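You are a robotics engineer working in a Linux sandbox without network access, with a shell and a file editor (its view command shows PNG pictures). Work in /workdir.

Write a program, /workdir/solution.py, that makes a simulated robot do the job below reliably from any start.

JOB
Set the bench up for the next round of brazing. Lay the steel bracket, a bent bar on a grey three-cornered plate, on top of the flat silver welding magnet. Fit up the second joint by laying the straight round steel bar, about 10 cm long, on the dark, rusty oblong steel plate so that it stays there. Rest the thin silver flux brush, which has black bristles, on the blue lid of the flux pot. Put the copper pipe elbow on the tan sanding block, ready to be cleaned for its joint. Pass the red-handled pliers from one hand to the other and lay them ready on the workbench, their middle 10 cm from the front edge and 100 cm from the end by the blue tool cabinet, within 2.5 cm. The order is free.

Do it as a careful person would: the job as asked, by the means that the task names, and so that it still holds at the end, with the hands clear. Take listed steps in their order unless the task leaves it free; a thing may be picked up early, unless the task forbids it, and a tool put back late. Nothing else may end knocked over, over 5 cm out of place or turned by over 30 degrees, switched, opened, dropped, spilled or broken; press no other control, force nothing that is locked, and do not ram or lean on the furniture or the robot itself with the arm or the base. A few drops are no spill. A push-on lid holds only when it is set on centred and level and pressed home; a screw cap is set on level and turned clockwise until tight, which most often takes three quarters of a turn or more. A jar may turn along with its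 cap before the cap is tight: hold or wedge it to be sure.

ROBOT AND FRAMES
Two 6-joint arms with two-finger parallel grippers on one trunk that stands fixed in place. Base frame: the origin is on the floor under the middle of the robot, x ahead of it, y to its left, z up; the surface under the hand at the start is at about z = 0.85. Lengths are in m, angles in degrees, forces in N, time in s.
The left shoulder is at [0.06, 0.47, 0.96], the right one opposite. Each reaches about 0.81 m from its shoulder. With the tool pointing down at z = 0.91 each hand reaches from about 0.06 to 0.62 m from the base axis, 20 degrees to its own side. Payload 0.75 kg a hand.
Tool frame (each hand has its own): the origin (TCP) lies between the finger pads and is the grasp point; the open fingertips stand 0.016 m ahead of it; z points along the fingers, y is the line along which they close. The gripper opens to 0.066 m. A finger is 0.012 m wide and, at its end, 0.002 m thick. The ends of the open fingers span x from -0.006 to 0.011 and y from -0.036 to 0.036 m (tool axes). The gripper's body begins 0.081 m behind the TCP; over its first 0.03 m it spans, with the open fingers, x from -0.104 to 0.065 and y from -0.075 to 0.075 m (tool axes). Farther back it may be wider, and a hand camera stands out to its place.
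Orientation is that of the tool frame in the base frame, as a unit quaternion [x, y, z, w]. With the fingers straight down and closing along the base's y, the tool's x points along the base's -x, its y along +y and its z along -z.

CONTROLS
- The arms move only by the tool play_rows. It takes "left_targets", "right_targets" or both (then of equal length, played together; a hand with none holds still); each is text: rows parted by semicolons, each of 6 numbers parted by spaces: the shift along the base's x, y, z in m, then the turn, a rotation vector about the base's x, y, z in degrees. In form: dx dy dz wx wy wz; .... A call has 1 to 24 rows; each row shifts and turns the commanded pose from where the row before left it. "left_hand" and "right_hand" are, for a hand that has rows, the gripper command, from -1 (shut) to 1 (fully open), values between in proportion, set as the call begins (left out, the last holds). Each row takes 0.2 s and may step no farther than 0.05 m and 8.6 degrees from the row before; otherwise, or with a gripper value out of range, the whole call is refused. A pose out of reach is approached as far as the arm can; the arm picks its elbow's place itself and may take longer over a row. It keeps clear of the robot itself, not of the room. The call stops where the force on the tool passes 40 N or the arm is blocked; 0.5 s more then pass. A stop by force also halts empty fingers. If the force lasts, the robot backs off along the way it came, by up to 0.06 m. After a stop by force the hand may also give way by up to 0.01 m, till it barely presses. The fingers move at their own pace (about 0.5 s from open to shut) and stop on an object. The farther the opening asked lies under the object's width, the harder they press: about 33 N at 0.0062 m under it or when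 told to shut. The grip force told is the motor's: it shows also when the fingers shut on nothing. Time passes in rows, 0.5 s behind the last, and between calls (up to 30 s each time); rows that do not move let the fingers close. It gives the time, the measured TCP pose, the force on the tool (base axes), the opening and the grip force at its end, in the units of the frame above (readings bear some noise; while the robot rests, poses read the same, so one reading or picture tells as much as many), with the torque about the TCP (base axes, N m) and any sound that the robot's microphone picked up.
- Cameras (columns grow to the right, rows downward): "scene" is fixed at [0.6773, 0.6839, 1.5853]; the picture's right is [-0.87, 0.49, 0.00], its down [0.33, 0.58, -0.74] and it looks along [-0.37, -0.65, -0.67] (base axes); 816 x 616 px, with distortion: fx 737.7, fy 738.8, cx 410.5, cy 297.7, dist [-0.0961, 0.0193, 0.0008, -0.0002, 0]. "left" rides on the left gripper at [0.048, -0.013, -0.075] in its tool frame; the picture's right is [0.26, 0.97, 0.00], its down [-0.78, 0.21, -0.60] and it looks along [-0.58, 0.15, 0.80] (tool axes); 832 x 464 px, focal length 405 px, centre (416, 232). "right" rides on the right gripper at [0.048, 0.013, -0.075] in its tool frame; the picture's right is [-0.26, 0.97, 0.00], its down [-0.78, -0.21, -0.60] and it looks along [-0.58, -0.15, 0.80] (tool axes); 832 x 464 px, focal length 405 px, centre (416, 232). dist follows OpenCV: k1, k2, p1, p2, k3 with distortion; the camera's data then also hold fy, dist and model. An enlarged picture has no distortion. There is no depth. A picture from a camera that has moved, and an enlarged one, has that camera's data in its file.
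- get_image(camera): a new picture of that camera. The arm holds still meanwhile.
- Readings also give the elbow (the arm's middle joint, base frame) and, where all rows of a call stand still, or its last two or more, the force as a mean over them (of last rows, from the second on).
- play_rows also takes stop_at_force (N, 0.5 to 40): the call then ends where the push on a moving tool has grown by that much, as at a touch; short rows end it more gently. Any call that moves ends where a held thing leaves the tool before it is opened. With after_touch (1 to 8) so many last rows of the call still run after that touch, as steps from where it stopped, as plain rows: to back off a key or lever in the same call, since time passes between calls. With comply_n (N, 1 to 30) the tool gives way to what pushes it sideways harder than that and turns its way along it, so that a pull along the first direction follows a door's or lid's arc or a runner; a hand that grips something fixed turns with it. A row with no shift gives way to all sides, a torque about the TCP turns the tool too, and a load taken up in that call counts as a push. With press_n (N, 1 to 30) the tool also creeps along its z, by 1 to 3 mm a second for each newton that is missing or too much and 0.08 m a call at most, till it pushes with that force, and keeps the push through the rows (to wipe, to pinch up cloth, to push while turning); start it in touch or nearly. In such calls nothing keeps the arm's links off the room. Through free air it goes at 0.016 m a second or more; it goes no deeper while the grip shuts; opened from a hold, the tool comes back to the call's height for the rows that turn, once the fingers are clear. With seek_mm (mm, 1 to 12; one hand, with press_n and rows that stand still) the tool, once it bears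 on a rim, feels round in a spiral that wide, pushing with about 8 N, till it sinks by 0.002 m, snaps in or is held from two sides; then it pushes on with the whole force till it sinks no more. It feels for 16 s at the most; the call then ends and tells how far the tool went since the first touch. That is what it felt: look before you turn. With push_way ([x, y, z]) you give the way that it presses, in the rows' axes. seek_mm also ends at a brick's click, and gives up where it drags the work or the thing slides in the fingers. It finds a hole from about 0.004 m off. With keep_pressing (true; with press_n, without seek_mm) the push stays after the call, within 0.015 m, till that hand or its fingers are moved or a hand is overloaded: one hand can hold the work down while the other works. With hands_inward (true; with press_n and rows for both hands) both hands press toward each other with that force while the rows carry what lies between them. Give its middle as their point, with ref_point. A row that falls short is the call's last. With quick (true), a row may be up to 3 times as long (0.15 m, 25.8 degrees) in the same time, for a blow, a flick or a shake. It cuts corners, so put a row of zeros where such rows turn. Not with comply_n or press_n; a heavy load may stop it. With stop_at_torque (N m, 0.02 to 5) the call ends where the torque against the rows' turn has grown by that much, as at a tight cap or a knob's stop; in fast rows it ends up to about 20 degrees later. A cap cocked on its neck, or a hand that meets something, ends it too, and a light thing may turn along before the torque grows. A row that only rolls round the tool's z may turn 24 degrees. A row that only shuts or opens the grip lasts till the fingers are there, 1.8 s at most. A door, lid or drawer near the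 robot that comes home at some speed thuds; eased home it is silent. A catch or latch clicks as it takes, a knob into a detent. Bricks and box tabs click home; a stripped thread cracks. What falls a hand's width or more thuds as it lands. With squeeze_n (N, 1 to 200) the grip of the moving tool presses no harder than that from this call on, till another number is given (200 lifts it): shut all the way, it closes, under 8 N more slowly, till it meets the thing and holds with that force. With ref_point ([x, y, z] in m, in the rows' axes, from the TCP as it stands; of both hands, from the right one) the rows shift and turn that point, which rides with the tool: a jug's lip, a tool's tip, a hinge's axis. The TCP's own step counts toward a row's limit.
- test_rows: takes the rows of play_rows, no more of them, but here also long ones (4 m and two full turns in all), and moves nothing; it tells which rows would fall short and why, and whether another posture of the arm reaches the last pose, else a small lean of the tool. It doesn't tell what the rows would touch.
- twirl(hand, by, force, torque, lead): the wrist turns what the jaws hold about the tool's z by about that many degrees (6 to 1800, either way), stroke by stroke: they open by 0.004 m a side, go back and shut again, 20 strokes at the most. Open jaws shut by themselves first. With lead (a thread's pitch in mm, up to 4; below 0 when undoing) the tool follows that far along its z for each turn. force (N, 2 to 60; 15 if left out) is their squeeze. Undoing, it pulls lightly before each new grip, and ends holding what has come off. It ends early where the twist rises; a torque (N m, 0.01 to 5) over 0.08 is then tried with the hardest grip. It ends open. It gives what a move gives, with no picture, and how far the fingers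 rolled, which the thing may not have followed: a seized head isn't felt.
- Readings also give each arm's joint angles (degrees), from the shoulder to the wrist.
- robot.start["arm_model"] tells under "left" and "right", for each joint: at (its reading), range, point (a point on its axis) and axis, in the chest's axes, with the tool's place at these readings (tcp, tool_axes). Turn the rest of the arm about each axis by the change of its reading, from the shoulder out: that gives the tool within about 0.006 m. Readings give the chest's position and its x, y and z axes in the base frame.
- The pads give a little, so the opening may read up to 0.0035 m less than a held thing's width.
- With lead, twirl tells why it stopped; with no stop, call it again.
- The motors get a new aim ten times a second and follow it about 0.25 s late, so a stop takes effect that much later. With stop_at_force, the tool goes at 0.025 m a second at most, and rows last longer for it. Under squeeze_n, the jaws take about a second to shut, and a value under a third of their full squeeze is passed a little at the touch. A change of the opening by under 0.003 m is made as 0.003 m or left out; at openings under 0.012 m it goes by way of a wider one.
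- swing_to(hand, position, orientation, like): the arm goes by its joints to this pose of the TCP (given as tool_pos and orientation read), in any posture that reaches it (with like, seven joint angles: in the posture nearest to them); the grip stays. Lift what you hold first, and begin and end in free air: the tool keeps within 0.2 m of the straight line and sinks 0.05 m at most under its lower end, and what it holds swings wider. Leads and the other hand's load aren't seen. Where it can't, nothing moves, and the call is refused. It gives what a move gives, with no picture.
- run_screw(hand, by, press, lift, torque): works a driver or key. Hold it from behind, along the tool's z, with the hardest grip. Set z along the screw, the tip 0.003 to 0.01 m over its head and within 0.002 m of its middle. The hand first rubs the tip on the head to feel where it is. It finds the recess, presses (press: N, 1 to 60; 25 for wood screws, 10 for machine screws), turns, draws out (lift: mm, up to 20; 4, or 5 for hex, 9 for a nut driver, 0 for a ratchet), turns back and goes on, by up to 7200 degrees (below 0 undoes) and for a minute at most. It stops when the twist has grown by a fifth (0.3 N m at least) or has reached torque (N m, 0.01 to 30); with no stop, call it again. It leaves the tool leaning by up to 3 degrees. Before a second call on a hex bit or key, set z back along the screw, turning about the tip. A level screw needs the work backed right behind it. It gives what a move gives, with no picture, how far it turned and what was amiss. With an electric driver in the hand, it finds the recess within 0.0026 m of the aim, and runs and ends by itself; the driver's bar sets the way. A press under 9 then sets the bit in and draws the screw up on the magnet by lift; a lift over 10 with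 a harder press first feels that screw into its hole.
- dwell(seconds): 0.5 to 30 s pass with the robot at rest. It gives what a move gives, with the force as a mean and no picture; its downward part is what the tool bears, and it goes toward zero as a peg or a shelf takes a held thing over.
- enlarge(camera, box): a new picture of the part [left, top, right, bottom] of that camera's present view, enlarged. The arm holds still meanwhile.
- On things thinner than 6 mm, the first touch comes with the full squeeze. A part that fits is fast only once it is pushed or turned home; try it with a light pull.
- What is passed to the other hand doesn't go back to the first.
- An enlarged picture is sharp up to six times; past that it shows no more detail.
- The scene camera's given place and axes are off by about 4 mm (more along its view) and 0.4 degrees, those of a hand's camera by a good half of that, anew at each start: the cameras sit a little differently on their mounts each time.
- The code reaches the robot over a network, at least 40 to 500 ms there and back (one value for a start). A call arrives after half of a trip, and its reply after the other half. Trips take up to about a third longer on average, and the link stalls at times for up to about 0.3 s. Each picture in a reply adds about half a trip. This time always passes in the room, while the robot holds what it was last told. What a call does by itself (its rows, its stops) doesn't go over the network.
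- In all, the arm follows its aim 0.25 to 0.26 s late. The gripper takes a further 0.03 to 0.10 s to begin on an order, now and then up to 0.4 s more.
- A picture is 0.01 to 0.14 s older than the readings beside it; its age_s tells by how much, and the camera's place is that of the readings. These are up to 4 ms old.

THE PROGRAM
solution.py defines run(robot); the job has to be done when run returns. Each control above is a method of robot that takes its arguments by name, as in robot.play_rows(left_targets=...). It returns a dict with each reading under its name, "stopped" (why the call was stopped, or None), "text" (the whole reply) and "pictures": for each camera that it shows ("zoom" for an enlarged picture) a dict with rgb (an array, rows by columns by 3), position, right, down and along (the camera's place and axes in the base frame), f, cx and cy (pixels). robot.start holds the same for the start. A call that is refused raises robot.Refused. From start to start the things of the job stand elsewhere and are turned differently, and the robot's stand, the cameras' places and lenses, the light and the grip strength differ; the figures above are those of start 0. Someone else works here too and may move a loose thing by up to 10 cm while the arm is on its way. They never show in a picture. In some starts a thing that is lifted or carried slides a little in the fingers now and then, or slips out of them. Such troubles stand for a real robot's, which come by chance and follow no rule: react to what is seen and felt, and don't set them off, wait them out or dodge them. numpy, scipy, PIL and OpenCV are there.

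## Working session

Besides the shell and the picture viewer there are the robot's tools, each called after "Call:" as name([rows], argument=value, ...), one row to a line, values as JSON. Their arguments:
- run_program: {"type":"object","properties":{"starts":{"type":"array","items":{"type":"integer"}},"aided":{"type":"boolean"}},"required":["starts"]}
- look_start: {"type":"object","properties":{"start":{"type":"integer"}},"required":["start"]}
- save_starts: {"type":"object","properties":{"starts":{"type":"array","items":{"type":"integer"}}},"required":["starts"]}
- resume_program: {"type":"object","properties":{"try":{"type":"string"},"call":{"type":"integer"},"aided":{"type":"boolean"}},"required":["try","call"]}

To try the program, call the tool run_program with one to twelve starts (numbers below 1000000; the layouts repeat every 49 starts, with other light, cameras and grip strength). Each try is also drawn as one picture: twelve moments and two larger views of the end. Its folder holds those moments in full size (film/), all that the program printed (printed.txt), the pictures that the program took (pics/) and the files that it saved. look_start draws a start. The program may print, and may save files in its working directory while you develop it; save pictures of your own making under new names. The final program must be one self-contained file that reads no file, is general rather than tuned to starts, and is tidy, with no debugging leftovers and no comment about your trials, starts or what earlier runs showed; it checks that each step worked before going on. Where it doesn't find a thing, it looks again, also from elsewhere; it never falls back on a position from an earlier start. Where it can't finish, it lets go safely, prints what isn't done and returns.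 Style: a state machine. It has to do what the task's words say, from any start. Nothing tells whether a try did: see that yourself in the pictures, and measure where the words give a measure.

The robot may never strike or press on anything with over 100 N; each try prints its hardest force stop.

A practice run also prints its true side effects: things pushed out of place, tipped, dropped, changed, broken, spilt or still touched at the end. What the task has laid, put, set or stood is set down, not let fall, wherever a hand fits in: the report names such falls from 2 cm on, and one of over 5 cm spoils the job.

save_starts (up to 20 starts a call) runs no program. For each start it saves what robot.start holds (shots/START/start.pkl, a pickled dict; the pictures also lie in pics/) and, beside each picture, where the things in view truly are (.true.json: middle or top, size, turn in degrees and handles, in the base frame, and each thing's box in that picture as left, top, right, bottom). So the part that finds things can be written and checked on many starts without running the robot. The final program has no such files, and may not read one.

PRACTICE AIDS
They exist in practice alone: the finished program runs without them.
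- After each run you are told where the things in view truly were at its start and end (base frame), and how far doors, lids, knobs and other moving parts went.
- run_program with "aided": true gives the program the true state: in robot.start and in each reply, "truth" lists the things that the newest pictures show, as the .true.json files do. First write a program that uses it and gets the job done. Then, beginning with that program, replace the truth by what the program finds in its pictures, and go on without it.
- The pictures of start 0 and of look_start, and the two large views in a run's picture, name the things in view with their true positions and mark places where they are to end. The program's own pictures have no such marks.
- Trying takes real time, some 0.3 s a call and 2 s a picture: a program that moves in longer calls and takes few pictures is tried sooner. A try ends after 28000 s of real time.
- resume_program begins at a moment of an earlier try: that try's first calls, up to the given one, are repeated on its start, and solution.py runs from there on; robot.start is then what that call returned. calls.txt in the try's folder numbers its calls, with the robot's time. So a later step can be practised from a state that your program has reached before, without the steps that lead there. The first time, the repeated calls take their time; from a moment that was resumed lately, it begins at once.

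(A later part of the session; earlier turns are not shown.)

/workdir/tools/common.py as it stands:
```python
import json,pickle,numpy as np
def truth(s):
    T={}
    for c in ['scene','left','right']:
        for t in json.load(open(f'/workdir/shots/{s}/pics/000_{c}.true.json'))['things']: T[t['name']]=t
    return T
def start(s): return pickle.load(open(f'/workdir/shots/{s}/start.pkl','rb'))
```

```bash
cd /workdir && cat src/p3_plan.py
```

```text
# ---------------------------------------------------------------------------------------------
# The bench as it is known, and plans for the hands.

SUPPORTS = {BRACKET: MAGNET, BAR: PLATE, ELBOW: BLOCK, PLIERS: None, BRUSH: LID}     # in order of work
SEARCH_ORDER = (LID, BLOCK, PLIERS, MAGNET, BRICK, PLATE, BRACKET, ELBOW, BRUSH, BAR)
FROM_FRONT, FROM_END = 0.10, 1.00           # where the pliers are laid
HOVER = 35 * MM
CRUISE = BENCH_Z + 0.085                    # a hand on its way clears any loose thing at this height


@dataclass
class Grasp:
    arm: Arm
    shape: Shape
    grip: Grip
    opening: float
    hold: np.ndarray        # the tool's pose in the thing's frame
    cost: float
    kind: tuple             # shared by grasps that are much alike

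    @property
    def pad(self):
        """The point between the pads, in the thing's frame."""
        return np.r_[np.multiply(self.grip.point, MM), self.shape.level]

    def load_pose(self):
        return self.arm.pose @ np.linalg.inv(self.hold)

    def hanging(self):
        """Balls that fill the thing as low as it may hang, in its own frame."""
        balls = self.shape.balls[::2].copy()
        balls[:, 2] -= self.shape.droop * np.linalg.norm(balls[:, :2] - self.pad[:2], axis=1)
        return balls

    def over(self, where):
        """The tool's pose with the thing held clear over a place."""
        return shifted(where @ self.hold, max(HOVER, 5 * MM - self.hanging()[:, 2].min()) * UP)


@dataclass
class Plan:
    grasp: Grasp
    place: np.ndarray       # the thing's pose at the end
    cost: float
    taker: Grasp = None     # the other hand's grasp and the thing's pose while it is passed
    meeting: np.ndarray = None


def cheapest(options, rate):
    """The best of (least cost, option) pairs and its cost, with what `rate` adds to that."""
    best, least = None, np.inf
    for cost, option in sorted(options, key=lambda pair: pair[0]):
        if cost >= least:
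            break
        cost += rate(option)
        if cost < least:
            best, least = option, cost
    return best, least


def crowding(gap, wanted):
    """The cost of having less room than is wanted."""
    return np.inf if gap < -3 * MM else 10 * ramp(gap, wanted, -3 * MM) ** 2


def turn_between(first, second):
    return np.degrees(np.linalg.norm(twist_between(first, second)[3:]))


def backed(pose, distance):
    return shifted(pose, -distance * pose[:3, 2])


class Planner:
    def __init__(self, arms):
        self.arms = arms
        self.things = {}        # shape: pose on the map
        self.front = None       # x of the bench's front edge
        self.goal = None        # of the pliers
        self.failures = Counter()       # by the kind of grasp

    def middle(self, shape):
        return carry(self.things[shape], shape.middle)

    def target(self, shape):
        """Where the thing's middle is to lie, or None if that is not known."""
        support = SUPPORTS[shape]
        if support is None:
            return self.goal
        return self.middle(support) + support.top * UP if support in self.things else None

    def gap(self, points, margins, skip=()):
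        """The least distance of points, less their margins, from the things on the bench."""
        low, high = points.min(0) - 0.09, points.max(0) + 0.09
        gaps = [(shape.gaps(pose, points) - margins).min() for shape, pose in self.things.items()
                if shape not in skip and pose[2, 3] + shape.top + shape.crown > low[2]
                and (np.abs(pose[:2, 3].clip(low[:2], high[:2]) - pose[:2, 3]) < shape.radius).all()]
        return min(gaps, default=0.04)

    def room(self, posture, pose, opening, skip=(), load=None):
        """The gap between an arm with its load and what stands about."""
        hand = hand_skin(opening)
        points, margins = carry(pose, hand), allowance(hand)
        gap = min((points[:, 2] - margins)[-len(BODY_SKIN):].min() - BENCH_Z, self.gap(points, margins, skip),
                  self.gap(posture.bones(), 0.05, skip))
        if load:
            balls = load.hanging()
            points = carry(pose @ np.linalg.inv(load.hold), balls[:, :3])
            gap = min(gap, self.gap(points, balls[:, 3] + 3 * MM, skip))
        return gap

    def rate(self, arm, pose, opening, wanted, skip=(), load=None):
        """The cost of having a hand at a pose."""
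        if Posture(arm.shoulder, pose).span > 0.63:
            return np.inf
        posture = arm.posture_for(pose)
        strain = posture.strain()
        if strain == np.inf:
            return strain
        return strain + crowding(self.room(posture, pose, opening, skip, load), wanted)

    def rate_contact(self, grasp, where, skip):
        """The cost of holding a thing where it lies, and of hovering over that."""
        pose = where @ grasp.hold
        cost = self.rate(grasp.arm, pose, grasp.opening, 14 * MM, skip)
        if cost < np.inf:
            cost += 0.5 * grasp.arm.posture_for(grasp.over(where)).strain()
        return cost

    def grasps(self, shape, arm):
        """All ways to take a thing with the fingertips down on what bears it."""
        leans, narrowings = ((0,), (0,)) if shape is PLIERS else ((0, -10, 10), (0, 1))
        for grip, flip, tilt, lean, narrow in itertools.product(
                shape.grips, (-90, 90), (0, 12, -12, 24, -24, 34, -34, 42, 49), leans, narrowings):
            axes = tool_axes(grip.closing + flip, tilt, lean)
            opening = (grip.opening - narrow * 0.4 * (grip.opening - grip.width)) * MM
            height = -(np.concatenate(both_fingers(FINGERTIP, grip.width * MM)) @ axes[2]).min()
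            pad = np.r_[np.multiply(grip.point, MM), shape.level]
            hold = frame(pad + axes[:, 2] * (height - pad[2]) / axes[2, 2], axes)
            hand = hand_skin(opening)
            gap = (shape.gaps(np.eye(4), carry(hold, hand)) - allowance(hand)).min()
            cost = (grip.cost + (tilt / 28) ** 2 + 0.5 * (tilt > 45) + 0.6 * abs(lean) + 1.5 * narrow
                    + 0.5 * crowding(gap, 4 * MM))
            kind = arm, shape, grip.point, flip, np.sign(tilt)
            if cost < np.inf:
                yield Grasp(arm, shape, grip, opening, hold, cost + max(self.failures[kind] - 1, 0), kind)

    def places(self, shape):
        """The poses in which a thing may end, with their costs."""
        support, target, places = SUPPORTS[shape], self.target(shape), []
        shifts = np.r_[[np.zeros(3)], 12 * MM * STAR, 24 * MM * STAR] if support else np.zeros((1, 3))
        under = self.things[support] if support else np.eye(4)
        for shift in shifts @ under[:3, :3].T:
            if support and support.beside(under, (target + shift)[None])[0] > -22 * MM:
                continue
            for yaw in range(0, 360, 20 if shift.any() else 10):
                axes = spin("z", yaw + yaw_of(under))
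                place = frame(target + shift - axes @ shape.middle, axes)
                points, radii = carry(place, shape.balls[:, :3]), shape.balls[:, 3]
                cost = crowding(self.gap(points, radii + 3 * MM, (shape, support)), 20 * MM)
                if support:
                    overhang = support.beside(under, points) + radii + 6 * MM
                    cost += 600 * np.maximum(overhang, 0).mean() * (support is not LID)
                    cost += 2 * ramp(self.gap(points * (1, 1, 0), radii, (shape, support)), 15 * MM, 0)
                places.append((cost + 150 * np.linalg.norm(shift), place))
        return places

    def rate_carry(self, grasp, start, end):
        """The cost of the turn and the postures on the way of a thing from one pose to another."""
        arm = grasp.arm
        postures = [Posture(arm.shoulder, pose) for pose in arm.way(grasp.over(start), grasp.over(end), (0.10, 30))]
        turn = abs(postures[-1].yaw() - postures[0].yaw())
        return turn / 120 + max((posture.strain(-0.1) for posture in postures[1:-1]), default=0) / 10

    def place_for(self, grasp, places, start=None):
        """The best place for a thing that is held so and comes from the pose `start`, and its cost."""
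        shape, support = grasp.shape, SUPPORTS[grasp.shape]
        costs, poses = (np.array(column) for column in zip(*places))
        wrists = (poses @ backed(grasp.hold, Posture.HAND))[:, :3, 3]
        costs[np.linalg.norm(wrists - grasp.arm.shoulder, axis=1) > 0.62] = np.inf
        skip = (shape,)
        if poses[0, 2, 3] > BENCH_Z + MM:
            skip = (shape, support)
            tips = (poses @ np.r_[grasp.pad, 1])[:, :3]
            costs += 3 * ramp(support.beside(self.things[support], tips), -12 * MM, 0)
        turns = np.zeros(len(poses))
        if start is not None:
            turns = np.abs(wrap(np.degrees(np.arctan2(poses[:, 1, 0], poses[:, 0, 0])) - yaw_of(start))) / 120

        def rate(index):
            cost = self.rate_contact(grasp, poses[index], skip)
            if cost < np.inf and start is not None:
                cost += self.rate_carry(grasp, start, poses[index]) - turns[index]
            return cost

        best, cost = cheapest(zip(costs + turns, range(len(poses))), rate)
        return None if best is None else poses[best], cost

    def plan(self, shape, arms, places):
        """The best way to take a thing to one of these places with one of these arms, or None."""
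        start, ends = self.things[shape], {}

        def rate(grasp):
            cost = self.rate_contact(grasp, start, (shape,))
            if cost < np.inf:
                ends[id(grasp)], more = self.place_for(grasp, places, start)
                cost += more
            return cost

        grasp, cost = cheapest([(grasp.cost, grasp) for arm in arms for grasp in self.grasps(shape, arm)], rate)
        return grasp and Plan(grasp, ends[id(grasp)], cost)

    def onward(self, shape, arms):
        """The grasps, with their costs, by which a thing is best laid down where it is to end."""
        ends, best = self.places(shape), []
        for arm in arms:
            grasps = [(grasp.cost + self.place_for(grasp, ends)[1], grasp)
                      for grasp in self.grasps(shape, arm)]
            best += sorted(grasps, key=lambda pair: pair[0])[:4]
        return best

    def plan_relay(self, shape, arms, onward):
        """A way to a free spot on the bench at which one of the onward grasps can be made, or None."""
        spots = []
        for x, y, yaw in itertools.product(np.arange(0.04, 0.25, 0.04), np.arange(-0.25, 0.26, 0.05),
                                           range(0, 360, 45)):
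            spot = lying(self.front + 0.04 + x, y, BENCH_Z, yaw)
            points = carry(spot, shape.balls[:, :3])
            cost = crowding(self.gap(points, shape.balls[:, 3] + 10 * MM, (shape,)), 30 * MM)
            if cost < 3 and points[:, 0].min() > self.front + 0.03:
                cost += cheapest(onward, lambda grasp: self.rate_contact(grasp, spot, (shape,)))[1]
                spots.append((cost + 2, spot))
        return self.plan(shape, arms, spots) if spots else None

    def plan_passing(self, shape, giver, start=None):
        """The best way for one hand to hold a thing and for the other to lay it down, or None."""
        picks = [(grasp.cost + (0 if start is None else self.rate_contact(grasp, start, (shape,))), grasp)
                 for grasp in self.grasps(shape, giver)]
        picks, places, pairs = [pick for pick in picks if pick[0] < np.inf], self.places(shape), []
        for grasp in self.grasps(shape, giver.partner) if picks else ():
            place, cost = self.place_for(grasp, places)
            pairs += [(first + grasp.cost + cost, Plan(pick, place, 0, grasp)) for first, pick in picks
                      if np.linalg.norm(pick.pad - grasp.pad) > 35 * MM]

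        def rate(plan):
            cost = crowding(self.between_hands(plan.grasp, plan.taker), 22 * MM)
            if cost < np.inf:
                plan.meeting, more = self.meeting_for(plan, start)
                cost += more
            return cost

        plan, cost = cheapest(pairs, rate)
        if plan:
            plan.cost = cost
        return plan

    @staticmethod
    def between_hands(giver, taker):
        """The least gap between two hands while the one comes and the other goes."""
        hand = hand_skin(WIDEST)
        first, second = (np.concatenate([carry(backed(grasp.hold, step), hand) for step in steps])
                         for grasp, steps in ((giver, (0, 0.03)), (taker, (0,))))
        coming = cKDTree(first[:len(hand)]).query(carry(backed(taker.hold, 0.03), hand))[0].min()
        return min(cKDTree(first).query(second)[0].min(), coming) - 12 * MM

    def meeting_for(self, plan, start):
        """A pose for the thing, low over the bench, at which both hands can hold it."""
        shape = plan.grasp.shape

        def rate(meeting):
            cost = 0.0
            for grasp, load in ((plan.taker, None), (plan.grasp, plan.grasp)):
                pose = meeting @ grasp.hold
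                if cost < np.inf:
                    cost += self.rate(grasp.arm, pose, WIDEST, 25 * MM, (shape,), load)
                if cost < np.inf:
                    cost += 0.5 * grasp.arm.posture_for(backed(pose, 0.06)).strain()
            if cost < np.inf and start is not None:
                cost += 0.5 * (self.rate_carry(plan.grasp, start, meeting)
                               + self.rate_carry(plan.taker, meeting, plan.place))
            return cost

        options = [(15 * height + 3 * np.hypot(x, y) + abs(turn) / 90,
                    frame(self.goal + (x, y, height), spin("z", turn) @ plan.place[:3, :3]))
                   for x, y, height, turn in itertools.product(
                       (0.0, 0.04), (0.0, 0.05, 0.10, 0.15), (0.045, 0.07, 0.10), (0, -20, 20, -45, 45))]
        return cheapest(options, rate)

    def viewpoint(self, arm, point, like):
        """A pose, turned much like the given one, from which the hand's camera sees a point."""
        yaw = np.degrees(np.arctan2(-like[0, 1], like[1, 1]))
        tilt = np.degrees(np.arctan2(-like[2, 0], -like[2, 2]))
        outward = wrap(np.degrees(arm.posture_for(like).heading) - yaw)
        options = []
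        for share, lean, slant, distance in itertools.product(
                (0, 0.5, 1), {0, 12, 24, round(tilt)}, (26, 36, 46), (0.20, 0.17, 0.24)):
            axes = tool_axes(yaw + share * outward, lean)
            ray = axes @ spin("y", -slant) @ unit(np.array([0, -5 * arm.camera.pose[1, 3], 1]))
            pose = frame(point - distance * ray - axes @ arm.camera.pose[:3, 3], axes)
            if pose[2, 3] > point[2] + 0.055:
                options.append((share * abs(outward) / 40 + abs(lean - tilt) / 25 + abs(distance - 0.2) * 15
                                + max(lean + slant - 30, 0) / 10, pose))
        return cheapest(options, lambda pose: self.rate(arm, pose, arm.width, 30 * MM))[0]

    def route(self, arm, goal, load):
        """Poses by way of which the hand goes to a goal, as low as is clear of everything."""
        start, opening, partner = arm.pose, arm.width, arm.partner
        hand = hand_skin(opening)
        other = cKDTree(np.r_[carry(partner.pose, hand_skin(partner.width)), partner.posture.sleeve()])

        def within_reach(pose, height):
            pose = shifted(pose, max(height - pose[2, 3], 0) * UP)
            posture = arm.posture_for(pose)
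            inward = unit((arm.shoulder - posture.wrist) * (1, 1, 0))
            return shifted(pose, 1.3 * max(posture.span - 0.565, 0) * inward)

        def rate(corners):
            cost = 0.0
            for first, second in zip([start] + corners, corners):
                poses = arm.way(first, second, (0.025, 12))
                for before, pose in zip(poses, poses[1:]):
                    posture = arm.posture_for(pose)
                    apart = other.query(np.r_[carry(pose, hand), posture.sleeve()], distance_upper_bound=0.06)[0]
                    gap = min(self.room(posture, pose, opening, (), load), apart.min() - 20 * MM)
                    trouble = 25 * crowding(max(gap, -3 * MM), 25 * MM) + 1e4 * max(-gap, 0)
                    cost += distance_between(before, pose) * (trouble + min(2 * posture.strain(-0.2), 1200))
            return cost

        options, lowest = [], min(start[2, 3], goal[2, 3])
        if np.linalg.norm((goal - start)[:2, 3]) > 0.07:
            lowest = max(lowest, CRUISE)
        for rise in np.arange(0, max(1.10 - lowest, 0.01), 0.025):
            up, over = within_reach(start, lowest + rise), within_reach(goal, lowest + rise)
            half = arm.way(up, over, (0.01, 2))
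            half = half[len(half) // 2]
            if not load:
                half = frame(half[:3, 3], tool_axes(Posture(arm.shoulder, half).yaw(), 0))
            aside = (0, 0.12 * arm.sign, 0)
            detours = shifted(half, (min(0.36 - half[0, 3], 0.10), 0, 0)), shifted(up, aside), shifted(over, aside)
            options += [(6 * rise, [up, over, goal])] + [(6 * rise + 2, [up, by, over, goal]) for by in detours]
        corners, cost = cheapest(options, rate)
        if cost > 40:
            raise Mishap(f"no clear way for the {arm.side} hand")
        return [second for first, second in zip([start] + corners, corners)
                if np.abs(twist_between(first, second)).max() > 1e-4]
```

```bash
cd /workdir && cat src/p4_job.py; cat src/dev.py
```

```text
# ---------------------------------------------------------------------------------------------
# Looking.

class Eyes:
    """Takes pictures, gives them their poses on the map and finds the things in them."""

    CLEAR = 0.5     # the least clearness of a thing that counts as seen

    def __init__(self, robot, arms, calibration, things):
        self.robot, self.arms, self.calibration, self.things = robot, arms, calibration, things
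        self.wide = View.of(robot.start["pictures"]["scene"], 0.6)
        self.top = self.grain = None
        self.refuted = []       # (shape, position) for each time that a close look has found nothing

    def scene(self, box=None):
        """The fixed camera's view, or an enlarged part of it, without the arms."""
        if box is None:
            view = View.of(self.robot.get_image(camera="scene")["pictures"]["scene"], 0.6)
        else:
            view = View.of(self.robot.enlarge(camera="scene", box=[int(side) for side in box])["pictures"]["zoom"], 1.0)
        view = view.without([solid for arm in self.arms for solid in arm.solids()], round(view.lens[0] / 100))
        if self.top:
            view.match_exposure(self.top)
        return view

    def close_up(self, point):
        """A list with the fixed camera's enlarged view of a point, if it has one."""
        size, centre = np.array(self.wide.seen.shape[::-1]), self.wide.project(point)
        if (centre < 0).any() or (centre > size).any():
            return []
        corner = np.clip(centre - size / 6, 0, size * 2 / 3)
        return [self.scene(np.r_[corner, corner + size / 3])]

    def from_above(self, area):
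        """The bench as seen from above, put together from enlarged views within an area."""
        top = self.scene().from_above(MAP_AREA, MM)
        spots = np.array([(x, y, BENCH_Z) for x in np.linspace(*area[:2], 20) for y in np.linspace(*area[2:], 30)])
        size, pixels = np.array(self.wide.seen.shape[::-1]) // 3, self.wide.project(spots)
        for corner in np.array(list(itertools.product(range(3), repeat=2))) * size:
            if ((pixels > corner) & (pixels < corner + size)).all(1).sum() > 5:
                tile = self.scene(np.r_[corner, corner + size])
                if tile.match_exposure(top):
                    top.paste(tile)
        return top

    def hand(self, arm):
        """A hand camera's view. Matching it to the map also teaches the calibration."""
        view = View.of(self.robot.get_image(camera=arm.side)["pictures"][arm.side], 1.0)
        given, posture = view.pose, arm.posture
        view = view.at(arm.pose @ np.linalg.inv(posture.pose) @ given).without(arm.solids(True), 10)
        view = view.at(nudged(given, self.calibration.error(arm, posture, True), posture.pose[:3, 3]))
        view = view.without([solid for other in self.arms if other is not arm for solid in other.solids()], 8)
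        fix = self.grain.register(self.others_out(view, (), 4), arm.pose[:3, 3], self.calibration.doubt(arm, posture))
        if fix and self.calibration.learn(arm, given, fix):
            view = view.at(fix.view.pose)
        view.match_exposure(self.top)
        return view

    def others_out(self, view, kept, margin=1):
        return view.without([solid for shape, pose in self.things.items() if shape not in kept
                             for solid in shape.solids(pose)], margin)

    def seen(self, sighting):
        return sighting is not None and sighting.clearness > self.CLEAR and sighting.share > 0.3

    def find(self, shape, views, area=WORK_AREA):
        """Looks for a thing on the bench and on its support, and notes where it is."""
        sightings, support = [], SUPPORTS.get(shape)
        if shape in self.things:
            sightings.append(self.look_again(shape, views))
        sightings.append(shape.search([self.others_out(view, (shape,)) for view in views], area))
        if support in self.things:
            under = self.things[support]
            sightings.append(shape.search([self.others_out(view, (shape, support)) for view in views],
                                          around(under[:3, 3], support.radius), under[2, 3] + support.top, 3))
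            if sightings[-1] and support.beside(under, sightings[-1].pose[None, :3, 3])[0] > 5 * MM:
                sightings.pop()
        sightings = [sighting for sighting in sightings if self.seen(sighting)]
        if sightings:
            self.things[shape] = max(sightings, key=lambda sighting: sighting.merit).pose
        return bool(sightings)

    def find_torch(self, views):
        """The torch stands where the views show the bands of its bottle orange, and nothing beside it."""
        spots = np.dstack(np.meshgrid(np.arange(*MAP_AREA[:2], 6 * MM), np.arange(*MAP_AREA[2:], 6 * MM), BENCH_Z))
        on = [(33, turn, height, 1, -1) for turn in (-65, -30, 0, 30, 65) for height in (12, 30, 180, 205)]
        off = [(46, turn, height, -2, 0) for turn in (-90, -45, 0, 45, 90) for height in (0, 190) if
               abs(turn) == 90 or not height]
        votes = 0.0
        for view, (radius, turn, height, orange, wood) in itertools.product(views, on + off):
            outward = unit((view.position - spots) * (1, 1, 0)) @ spin("z", turn)
            tone, seen = view.sample(spots + (radius * outward + height * UP) * MM)
            votes = votes + seen * (orange * colour_match(tone, "orange") + wood * colour_match(tone, "wood"))
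        if votes.max() > 3.5:
            self.things[TORCH] = frame(spots[np.unravel_index(votes.argmax(), votes.shape)])

    def find_all(self, views):
        """Finds everything anew: in all views together, or else in one of them."""
        self.things.clear()
        self.find_torch(views)
        for shape in SEARCH_ORDER:
            any(self.find(shape, choice) for choice in [views] + [[view] for view in views if len(views) > 1])

    def find_anew(self, shapes):
        """Looks for lost things with the fixed camera, but not where a close look has refuted them."""
        top = self.from_above(WORK_AREA)
        for shape in shapes:
            self.things.pop(shape, None)
        for shape in sorted(shapes, key=SEARCH_ORDER.index):
            if self.find(shape, [top]) and any(other is shape and np.linalg.norm(self.things[shape][:3, 3] - spot) < 8 * MM
                                               for other, spot in self.refuted):
                del self.things[shape]

    def look_again(self, shape, views):
        """A sighting near where a thing is known to be, else how little of it shows just there."""
        pose = self.things[shape]
        kept = (shape, SUPPORTS.get(shape)) if pose[2, 3] > BENCH_Z + MM else (shape,)
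        views = [self.others_out(view, kept) for view in views]
        sighting = shape.fit(views, pose, 6 * MM)
        if len(views) > 1 and not self.seen(sighting):
            sighting = max((shape.fit([view], pose, 6 * MM) for view in views), key=lambda single: single.merit)
        return sighting if self.seen(sighting) else Sighting(pose, *np.ravel(shape.rate(views, pose[None])))

    def in_hand(self, grasp, views):
        """The pose of a held thing, which may have slid along its length and swung about the pads."""
        pose = grasp.load_pose()
        swing = pose[:3, 1] / grasp.shape.radius
        twists = np.array([np.r_[pose[:3, 0], 0, 0, 0], np.r_[np.cross(pose[:3, :3] @ grasp.pad, swing), swing]])
        sighting = grasp.shape.fit(views, pose, 24 * MM, twists)
        return sighting.pose if self.seen(sighting) else pose

    def follow(self, shape, views, thorough):
        """Brings a thing's pose up to date, unless it is hidden. Gives how far it has moved."""
        known, sighting = self.things[shape], self.look_again(shape, views)
        if self.seen(sighting) and not thorough:
            self.things[shape] = sighting.pose
        elif sighting.share > 0.3 and not self.find(shape, views, around(known[:3, 3], 0.15)):
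            self.refuted.append((shape, self.things.pop(shape)[:3, 3]))
            raise Mishap(f"the {shape.name} is not where it was")
        turn = wrap(yaw_of(self.things[shape]) - yaw_of(known), shape.period)
        self.things[shape] = lying(*self.things[shape][:3, 3], yaw_of(known) + turn)
        return np.linalg.norm(self.things[shape][:3, 3] - known[:3, 3]) + abs(np.radians(turn)) * shape.radius


# ---------------------------------------------------------------------------------------------
# The job. Each state does one step and gives the state that follows.

class Job:
    TRIES = 12              # for each thing
    MISHAPS = 30            # in all

    def __init__(self, robot):
        self.robot = robot
        self.calibration = Calibration(np.array(robot.start["pictures"]["scene"]["position"]))
        readings = dict(robot.start)
        self.arms = [Arm(robot, side, readings, self.calibration) for side in ("left", "right")]
        self.arms[0].partner, self.arms[1].partner = self.arms[::-1]
        self.planner = Planner(self.arms)
        self.things = self.planner.things
        self.eyes = Eyes(robot, self.arms, self.calibration, self.things)
        self.plan = None
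        self.load = None        # the grasp by which a thing is held
        self.refuge = None      # a pose in which that thing can be put back
        self.holders = {shape: [] for shape in SUPPORTS}        # the arms that have held each thing, in turn
        self.parked = set()
        self.tries = dict.fromkeys(SUPPORTS, 0)
        self.searches = self.mishaps = 0

    def run(self):
        state = self.map_bench
        while state:
            try:
                state = state()
            except (Mishap, self.robot.Refused) as mishap:
                print(f"{state.__name__}: {mishap}")
                self.mishaps += 1
                state = self.recover if self.mishaps < self.MISHAPS else self.finish

    # Moves that the states share.

    def travel(self, arm, goal):
        load = self.load if self.load and self.load.arm is arm else None
        self.parked.discard(arm)
        if arm.pose[2, 3] > CRUISE + 0.04:
            arm.anchor()
        for corner in self.planner.route(arm, goal, load):
            arm.move(corner, Arm.CAREFUL if load else Arm.BRISK, 8 * MM)
        if load and not self.holds(load):
            raise Mishap(f"the {load.shape.name} has slipped")

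    def park(self, *arms):
        for arm in arms:
            if arm not in self.parked:
                self.travel(arm, frame(arm.shoulder + (0.06, -0.21 * arm.sign, 0.09), tool_axes(-65 * arm.sign, 0)))
                self.parked.add(arm)

    def look_at(self, arm, point, like):
        """Takes a hand to where it sees a point well, and gives its view."""
        pose = self.planner.viewpoint(arm, point, like)
        if pose is None:
            raise Mishap(f"the {arm.side} hand has no place to look from")
        self.travel(arm, pose)
        return self.eyes.hand(arm)

    def look_over(self, arm, x, y, yaw):
        self.travel(arm, frame((x, y, BENCH_Z + 0.21), tool_axes(yaw, 0)))
        return self.eyes.hand(arm)

    def take(self, grasp):
        """Shuts the hand, and checks that it has got the thing."""
        grasp.arm.set_opening(0)
        if not self.holds(grasp):
            raise Mishap(f"the {grasp.arm.side} hand closed to {grasp.arm.width / MM:.0f} mm, "
                         f"not on the {grasp.shape.name}")
        if grasp.arm not in self.holders[grasp.shape]:
            self.holders[grasp.shape].append(grasp.arm)

    def let_go(self, place):
        """Opens the hand where the load has touched down, and lifts it clear."""
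        grasp = self.load
        grasp.arm.ease_off()
        self.load, self.things[grasp.shape] = None, place
        grasp.arm.set_opening(grasp.opening + 6 * MM)
        grasp.arm.move(shifted(grasp.arm.pose, 45 * MM * UP), Arm.GENTLE)

    def put_back(self):
        """Lays the load down at its refuge."""
        grasp = self.load
        self.things.pop(grasp.shape, None)
        self.park(*(arm for arm in self.arms if arm is not grasp.arm))
        self.travel(grasp.arm, grasp.over(self.refuge))
        grasp.arm.touch_down(self.refuge @ grasp.hold)
        self.let_go(self.refuge)

    @staticmethod
    def holds(grasp):
        return abs(grasp.arm.width - grasp.grip.width * MM) < min(5, 0.6 * grasp.grip.width) * MM

    def miss(self, shape):
        """How far a thing is from lying as it should; up to 0 is good."""
        if shape not in self.things or self.planner.target(shape) is None:
            return np.inf
        middle, support = self.planner.middle(shape), SUPPORTS[shape]
        if support is None:
            return np.linalg.norm(middle - self.planner.goal) - 9 * MM if len(self.holders[shape]) > 1 else np.inf
        if middle[2] < BENCH_Z + support.top / 2:
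            return np.inf
        return support.beside(self.things[support], middle[None])[0] + 14 * MM

    def plan_for(self, shape):
        """The best plan in which the thing does not go back to a hand that has given it up."""
        planner, holders = self.planner, self.holders[shape]
        passing = shape is PLIERS and len(holders) < 2
        arms = (holders if passing else holders[1:]) or self.arms
        if passing:
            arms = [arm for arm in arms if np.linalg.norm(planner.middle(shape) - arm.shoulder) < 0.78]
            plans = [planner.plan_passing(shape, arm, self.things[shape]) for arm in arms]
        else:
            plans = [planner.plan(shape, arms, planner.places(shape))]
        if not any(plan and plan.cost < 10 for plan in plans):
            if passing:
                for plan in filter(None, [planner.plan_passing(shape, arm) for arm in arms]):
                    plans.append(planner.plan_relay(shape, [plan.grasp.arm], [(plan.cost, plan.grasp)]))
            else:
                plans.append(planner.plan_relay(shape, arms, planner.onward(shape, arms)))
        return min(filter(None, plans), key=lambda plan: plan.cost, default=None)

    # The states.

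    def map_bench(self):
        """Maps the bench with the fixed camera, and has each hand look over its side."""
        self.park(*self.arms)
        top = self.eyes.top = self.eyes.from_above(MAP_AREA)
        self.planner.front = top.edge((0.12, 0.36, -0.35, 0.15), 0, -1)
        if not self.planner.front:
            raise Mishap("the front edge of the bench was not found")
        self.eyes.find_all([top])
        self.eyes.grain = Grain(self.eyes.others_out(top, (), 3))
        self.eyes.find_all([top] + [self.look_over(arm, 0.30, 0.26 * arm.sign, yaw * arm.sign)
                                    for arm in self.arms for yaw in (0, 30)])
        return self.choose

    def survey(self):
        """With the arms out of the way, checks that everything is where it is thought to be."""
        self.park(*self.arms)
        wide, lost = self.eyes.scene(), []
        for shape in set(SUPPORTS) | set(filter(None, SUPPORTS.values())):
            sighting = self.eyes.look_again(shape, [wide]) if shape in self.things else None
            if sighting and sighting.share > 0.3 and sighting.clearness < Eyes.CLEAR + 0.05:
                sighting = self.eyes.look_again(shape, self.eyes.close_up(self.planner.middle(shape)) or [wide])
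            if not sighting or (sighting.share > 0.3 and not self.eyes.seen(sighting)):
                lost.append(shape)
            elif self.eyes.seen(sighting) and np.linalg.norm((sighting.pose - self.things[shape])[:3, 3]) > 5 * MM:
                self.things[shape] = sighting.pose
        if lost:
            self.eyes.find_anew(lost)
        return self.choose

    def search(self):
        """Looks for missing things with the hands' cameras, from several places."""
        self.searches += 1
        for y, yaw, arm in itertools.product((0.25, 0.05, 0.40), (0, -50, 40), self.arms):
            missing = [shape for shape in SEARCH_ORDER if shape not in self.things and shape is not BRICK]
            if missing:
                self.park(*(other for other in self.arms if other is not arm))
                view = self.look_over(arm, 0.27 + 0.08 * (self.searches % 2), y * arm.sign, yaw * arm.sign)
                for shape in missing:
                    self.eyes.find(shape, [view])
        return self.choose

    def choose(self):
        """Takes the first open task that has a good plan, else the one with the best."""
        plans, missing = [], False
        for shape, support in SUPPORTS.items():
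            if self.miss(shape) <= 0 or self.tries[shape] >= self.TRIES:
                continue
            if shape not in self.things or (support and support not in self.things):
                missing = True
                if not self.searches:
                    return self.search
            elif self.planner.target(shape) is None:
                return self.measure_bench
            else:
                plans += filter(None, [self.plan_for(shape)])
                if plans and plans[-1].cost < 7:
                    break
        if not plans:
            return self.search if missing and self.searches < 4 else self.finish
        self.plan = min(plans, key=lambda plan: plan.cost)
        self.tries[self.plan.grasp.shape] += 1
        return self.approach

    def measure_bench(self):
        """Finds the end of the bench with the left hand, and from it the place for the pliers."""
        self.tries[PLIERS] += 1
        left, front = self.arms[0], self.planner.front
        self.park(self.arms[1])
        for y, yaw in ((0.02, -55), (0.22, -25), (0.36, 20)):
            self.look_over(left, front + 0.08, y, yaw)
        for y in np.arange(0.55, 0.90, 0.10):
            view = self.look_over(left, front + 0.05, y, 75)
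            on_map, in_room = (nudged(left.reading, self.calibration.error(left, left.posture, True, mapped))
                               for mapped in (True, False))
            view = view.at(in_room @ np.linalg.inv(on_map) @ view.pose)
            end = view.edge((front + 0.01, front + 0.16, y - 0.08, y + 0.15), 1, 1)
            if end and not view.edge((front - 0.04, front + 0.04, end + 0.01, end + 0.13), 0, -1):
                break
        else:
            raise Mishap("the end of the bench was not found")
        y = self.calibration.on_map(np.array([front + FROM_FRONT, end - FROM_END, BENCH_Z]))[1]
        self.planner.goal = np.array([front + FROM_FRONT, y, BENCH_Z])
        return self.choose

    def approach(self):
        """Looks at the thing from above; the plan stands only if it has stayed where it was."""
        grasp = self.plan.grasp
        self.park(*(arm for arm in self.arms if arm is not grasp.arm))
        grasp.arm.set_opening(WIDEST)
        view = self.look_at(grasp.arm, self.planner.middle(grasp.shape), self.things[grasp.shape] @ grasp.hold)
        return self.pick if self.eyes.follow(grasp.shape, [view], True) < 10 * MM else self.choose

    def pick(self):
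        grasp = self.plan.grasp
        arm, shape = grasp.arm, grasp.shape
        arm.set_opening(grasp.opening)
        self.travel(arm, shifted(self.things[shape] @ grasp.hold, HOVER * UP))
        if self.eyes.follow(shape, [self.eyes.hand(arm)], False) > 12 * MM:
            return self.choose
        if arm.touch_down(self.things[shape] @ grasp.hold) > 8 * MM:
            raise Mishap(f"the fingers have met something over the {shape.name}")
        arm.relax()
        self.take(grasp)
        self.load, self.refuge = grasp, self.things.pop(shape)
        arm.move(grasp.over(self.refuge), Arm.GENTLE, 10 * MM)
        return self.hand_over if self.plan.taker else self.deliver

    def hand_over(self):
        """Holds the load out; the other hand sees how it hangs, and takes it."""
        giver, taker = self.load, self.plan.taker
        shape = giver.shape
        self.travel(giver.arm, self.plan.meeting @ giver.hold)
        giver.arm.move(self.plan.meeting @ giver.hold, Arm.GENTLE, 3 * MM)
        self.things[shape] = giver.load_pose()
        taker.arm.set_opening(WIDEST)
        self.travel(taker.arm, backed(self.things[shape] @ taker.hold, 60 * MM))
        views = [self.eyes.hand(taker.arm), self.eyes.hand(giver.arm)] + self.eyes.close_up(self.planner.middle(shape))
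        pose, hanging = giver.load_pose(), self.eyes.in_hand(giver, views)
        slide, _, sag = carry(np.linalg.inv(pose) @ hanging, taker.pad) - taker.pad
        if abs(slide) > 10 * MM or turn_between(pose, hanging) > 12:
            raise Mishap(f"the {shape.name} has shifted in the {giver.arm.side} hand")
        goal = pose @ shifted(taker.hold, (sag - 3 * MM) * UP)
        taker.arm.move(backed(goal, 30 * MM), Arm.GENTLE, 3 * MM)
        taker.arm.move(goal, Arm.GENTLE, 2.5 * MM)
        self.take(taker)
        giver.arm.set_opening(WIDEST)
        del self.things[shape]
        taker.hold = shifted(taker.hold, (-slide, 0, -3 * MM))
        self.load, self.refuge = taker, self.plan.place
        giver.arm.move(backed(giver.arm.pose, 60 * MM), Arm.GENTLE, 10 * MM)
        self.park(giver.arm)
        return self.deliver

    def deliver(self):
        """Carries the load over its place, and plans anew if the support has moved."""
        grasp, support = self.load, SUPPORTS[self.load.shape]
        for _ in range(4):
            self.travel(grasp.arm, grasp.over(self.plan.place))
            views = [self.eyes.hand(grasp.arm)] + self.eyes.close_up(self.plan.place[:3, 3])
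            if self.plan.place[2, 3] < BENCH_Z + MM or self.follow_support(support, views):
                return self.set_down
        raise Mishap(f"the {support.name} is not seen in one place")

    def follow_support(self, support, views):
        """Moves the planned place along with the support. Tells whether that has stayed."""
        before = self.planner.middle(support)
        held = self.load.shape.solids(self.load.load_pose())
        if self.eyes.follow(support, [view.without(held, 3) for view in views], True) < 10 * MM:
            self.plan.place = shifted(self.plan.place, self.planner.middle(support) - before)
            return True
        place, _ = self.planner.place_for(self.load, self.planner.places(self.load.shape), self.plan.place)
        if place is None:
            raise Mishap(f"the {support.name} cannot be reached with this grasp")
        self.plan.place = place
        return False

    def set_down(self):
        if self.load.arm.touch_down(self.plan.place @ self.load.hold) > 12 * MM:
            raise Mishap(f"the {self.load.shape.name} has met something over its place")
        self.let_go(self.plan.place)
        return self.inspect

    def inspect(self):
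        """Sees where the thing has come to lie."""
        grasp = self.plan.taker or self.plan.grasp
        middle = self.planner.middle(grasp.shape)
        grasp.arm.set_opening(WIDEST)
        views = [self.look_at(grasp.arm, middle, grasp.arm.pose)]
        self.park(grasp.arm)
        views += self.eyes.close_up(middle)
        if self.plan.place[2, 3] > BENCH_Z + MM:
            self.eyes.follow(SUPPORTS[grasp.shape], views, False)
        self.eyes.follow(grasp.shape, views, True)
        return self.survey

    def recover(self):
        """Puts back what is still held, and frees the hands."""
        if self.plan:
            self.planner.failures.update(grasp.kind for grasp in (self.plan.grasp, self.plan.taker) if grasp)
            self.plan = None
        for arm in self.arms:
            if arm not in self.parked and not (self.load and self.load.arm is arm):
                if arm.width < 55 * MM:
                    arm.set_opening(arm.width + 20 * MM)
                arm.move(backed(arm.pose, 45 * MM), Arm.GENTLE)
        if self.load and self.load.arm.width < 2.5 * MM:
            self.load = None
            return self.recover
        if self.load:
            self.put_back()
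        return self.survey if self.eyes.grain else self.map_bench

    def finish(self):
        """Leaves the hands empty and clear, and tells what is not done."""
        for _ in range(3):
            try:
                if self.load:
                    self.put_back()
                self.park(*self.arms)
            except (Mishap, self.robot.Refused) as mishap:
                print(f"finish: {mishap}")
        left = [shape.name for shape in SUPPORTS if self.miss(shape) > 0]
        print("Not done: " + ", ".join(left) if left else "The bench is set up.")


def run(robot):
    Job(robot).run()


# ---- dev hook ----
import pickle as _pickle, time as _time, os as _os, sys as _sys
_sys.path.insert(0, '/workdir/tools')
import devhook as _devhook
_plain_run = run
def run(robot):
    _devhook.run(globals(), _plain_run, robot)
```

```bash
cd /workdir && cat tools/t_plan.py; (cd tools; nohup python3 t_plan.py $(seq 0 19) > /tmp/plan_a.txt 2>&1 &  nohup python3 t_plan.py $(seq 20 39) > /tmp/plan_b.txt 2>&1 & ) ; sleep 1; echo started
```

```text
import sys,time,pickle
from sol import *
from common import truth,start
NAMES={'bracket':'brazed steel bracket','round bar':'round steel bar','flux brush':'flux brush','copper elbow':'copper elbow','pliers':'pliers','welding magnet':'welding magnet','steel plate':'rusty steel plate','flux pot':'flux pot lid','sanding block':'sanding block','fire brick':'fire brick','gas torch':'gas cylinder'}
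def desc(g,where):
    p=where@g.hold; return '%s g%d t%d l%d o%d'%(g.arm.side[0],g.shape.grips.index(g.grip),round(np.degrees(np.arctan2(-p[2,0],-p[2,2]))),round(np.degrees(np.arcsin(p[2,1]))),g.opening*1000)+(' x%+.1f'%g.hold[0,2] if g.shape is BRACKET else '')
class R: pass
def job_for(s):
    r=R(); r.start=start(s); T=truth(s); w=T['workbench top']['top']; T['gas cylinder']=dict(centre=[w[0]+.07,w[1]-.4],yaw=0)
    job=Job(r); P=job.planner; P.front=w[0]-.4; P.goal=np.array([w[0]-.3,w[1]-.1,.85])
    for sh in (*SEARCH_ORDER,TORCH):
        t=T.get(NAMES[sh.name])
        if sh is MAGNET and not t: t=dict(centre=np.add(T['welding magnet top'].get('top') or T['welding magnet top']['centre'],[.004,-.003,0]),yaw=0)
        if t: P.things[sh]=lying(*t['centre'][:2],.85,t['yaw'])
    if PLIERS in P.things: P.things[PLIERS][1,3]+=.008
    job.searches=5
    return job
def world(s):
    j=job_for(s); return j.planner,j.arms
if __name__=='__main__':
  for s in map(int,sys.argv[1:]):
    job=job_for(s); P=job.planner; line=''; t0=time.time()
    while job.choose()==job.approach:
        pl=job.plan; sh=pl.grasp.shape
        for g in (pl.grasp,pl.taker):
            if g and g.arm not in job.holders[sh]: job.holders[sh].append(g.arm)
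        line+=f' | {sh.name[-4:]} {pl.cost:.1f} '+desc(pl.grasp,P.things[sh])
        if pl.taker: line+=' > '+desc(pl.taker,pl.place)+' h%.0f d%.0f'%((pl.meeting[2,3]-.85)*1000,P.between_hands(pl.grasp,pl.taker)*1000)
        g=pl.taker or pl.grasp; sp=max(pl.grasp.arm.posture_for(pl.grasp.over(P.things[sh])).span,g.arm.posture_for(g.over(pl.place)).span)
        if sp>.56: line+=' SP%.0f'%(sp*1000)
        P.things[sh]=pl.place
        if job.miss(sh)>0: line+=' RELAY'
    print(s,line,'%.0fs'%(time.time()-t0),'OPEN:' if any(job.miss(sh)>0 for sh in SUPPORTS) else '',*[sh.name for sh in SUPPORTS if job.miss(sh)>0],flush=True)
started
```

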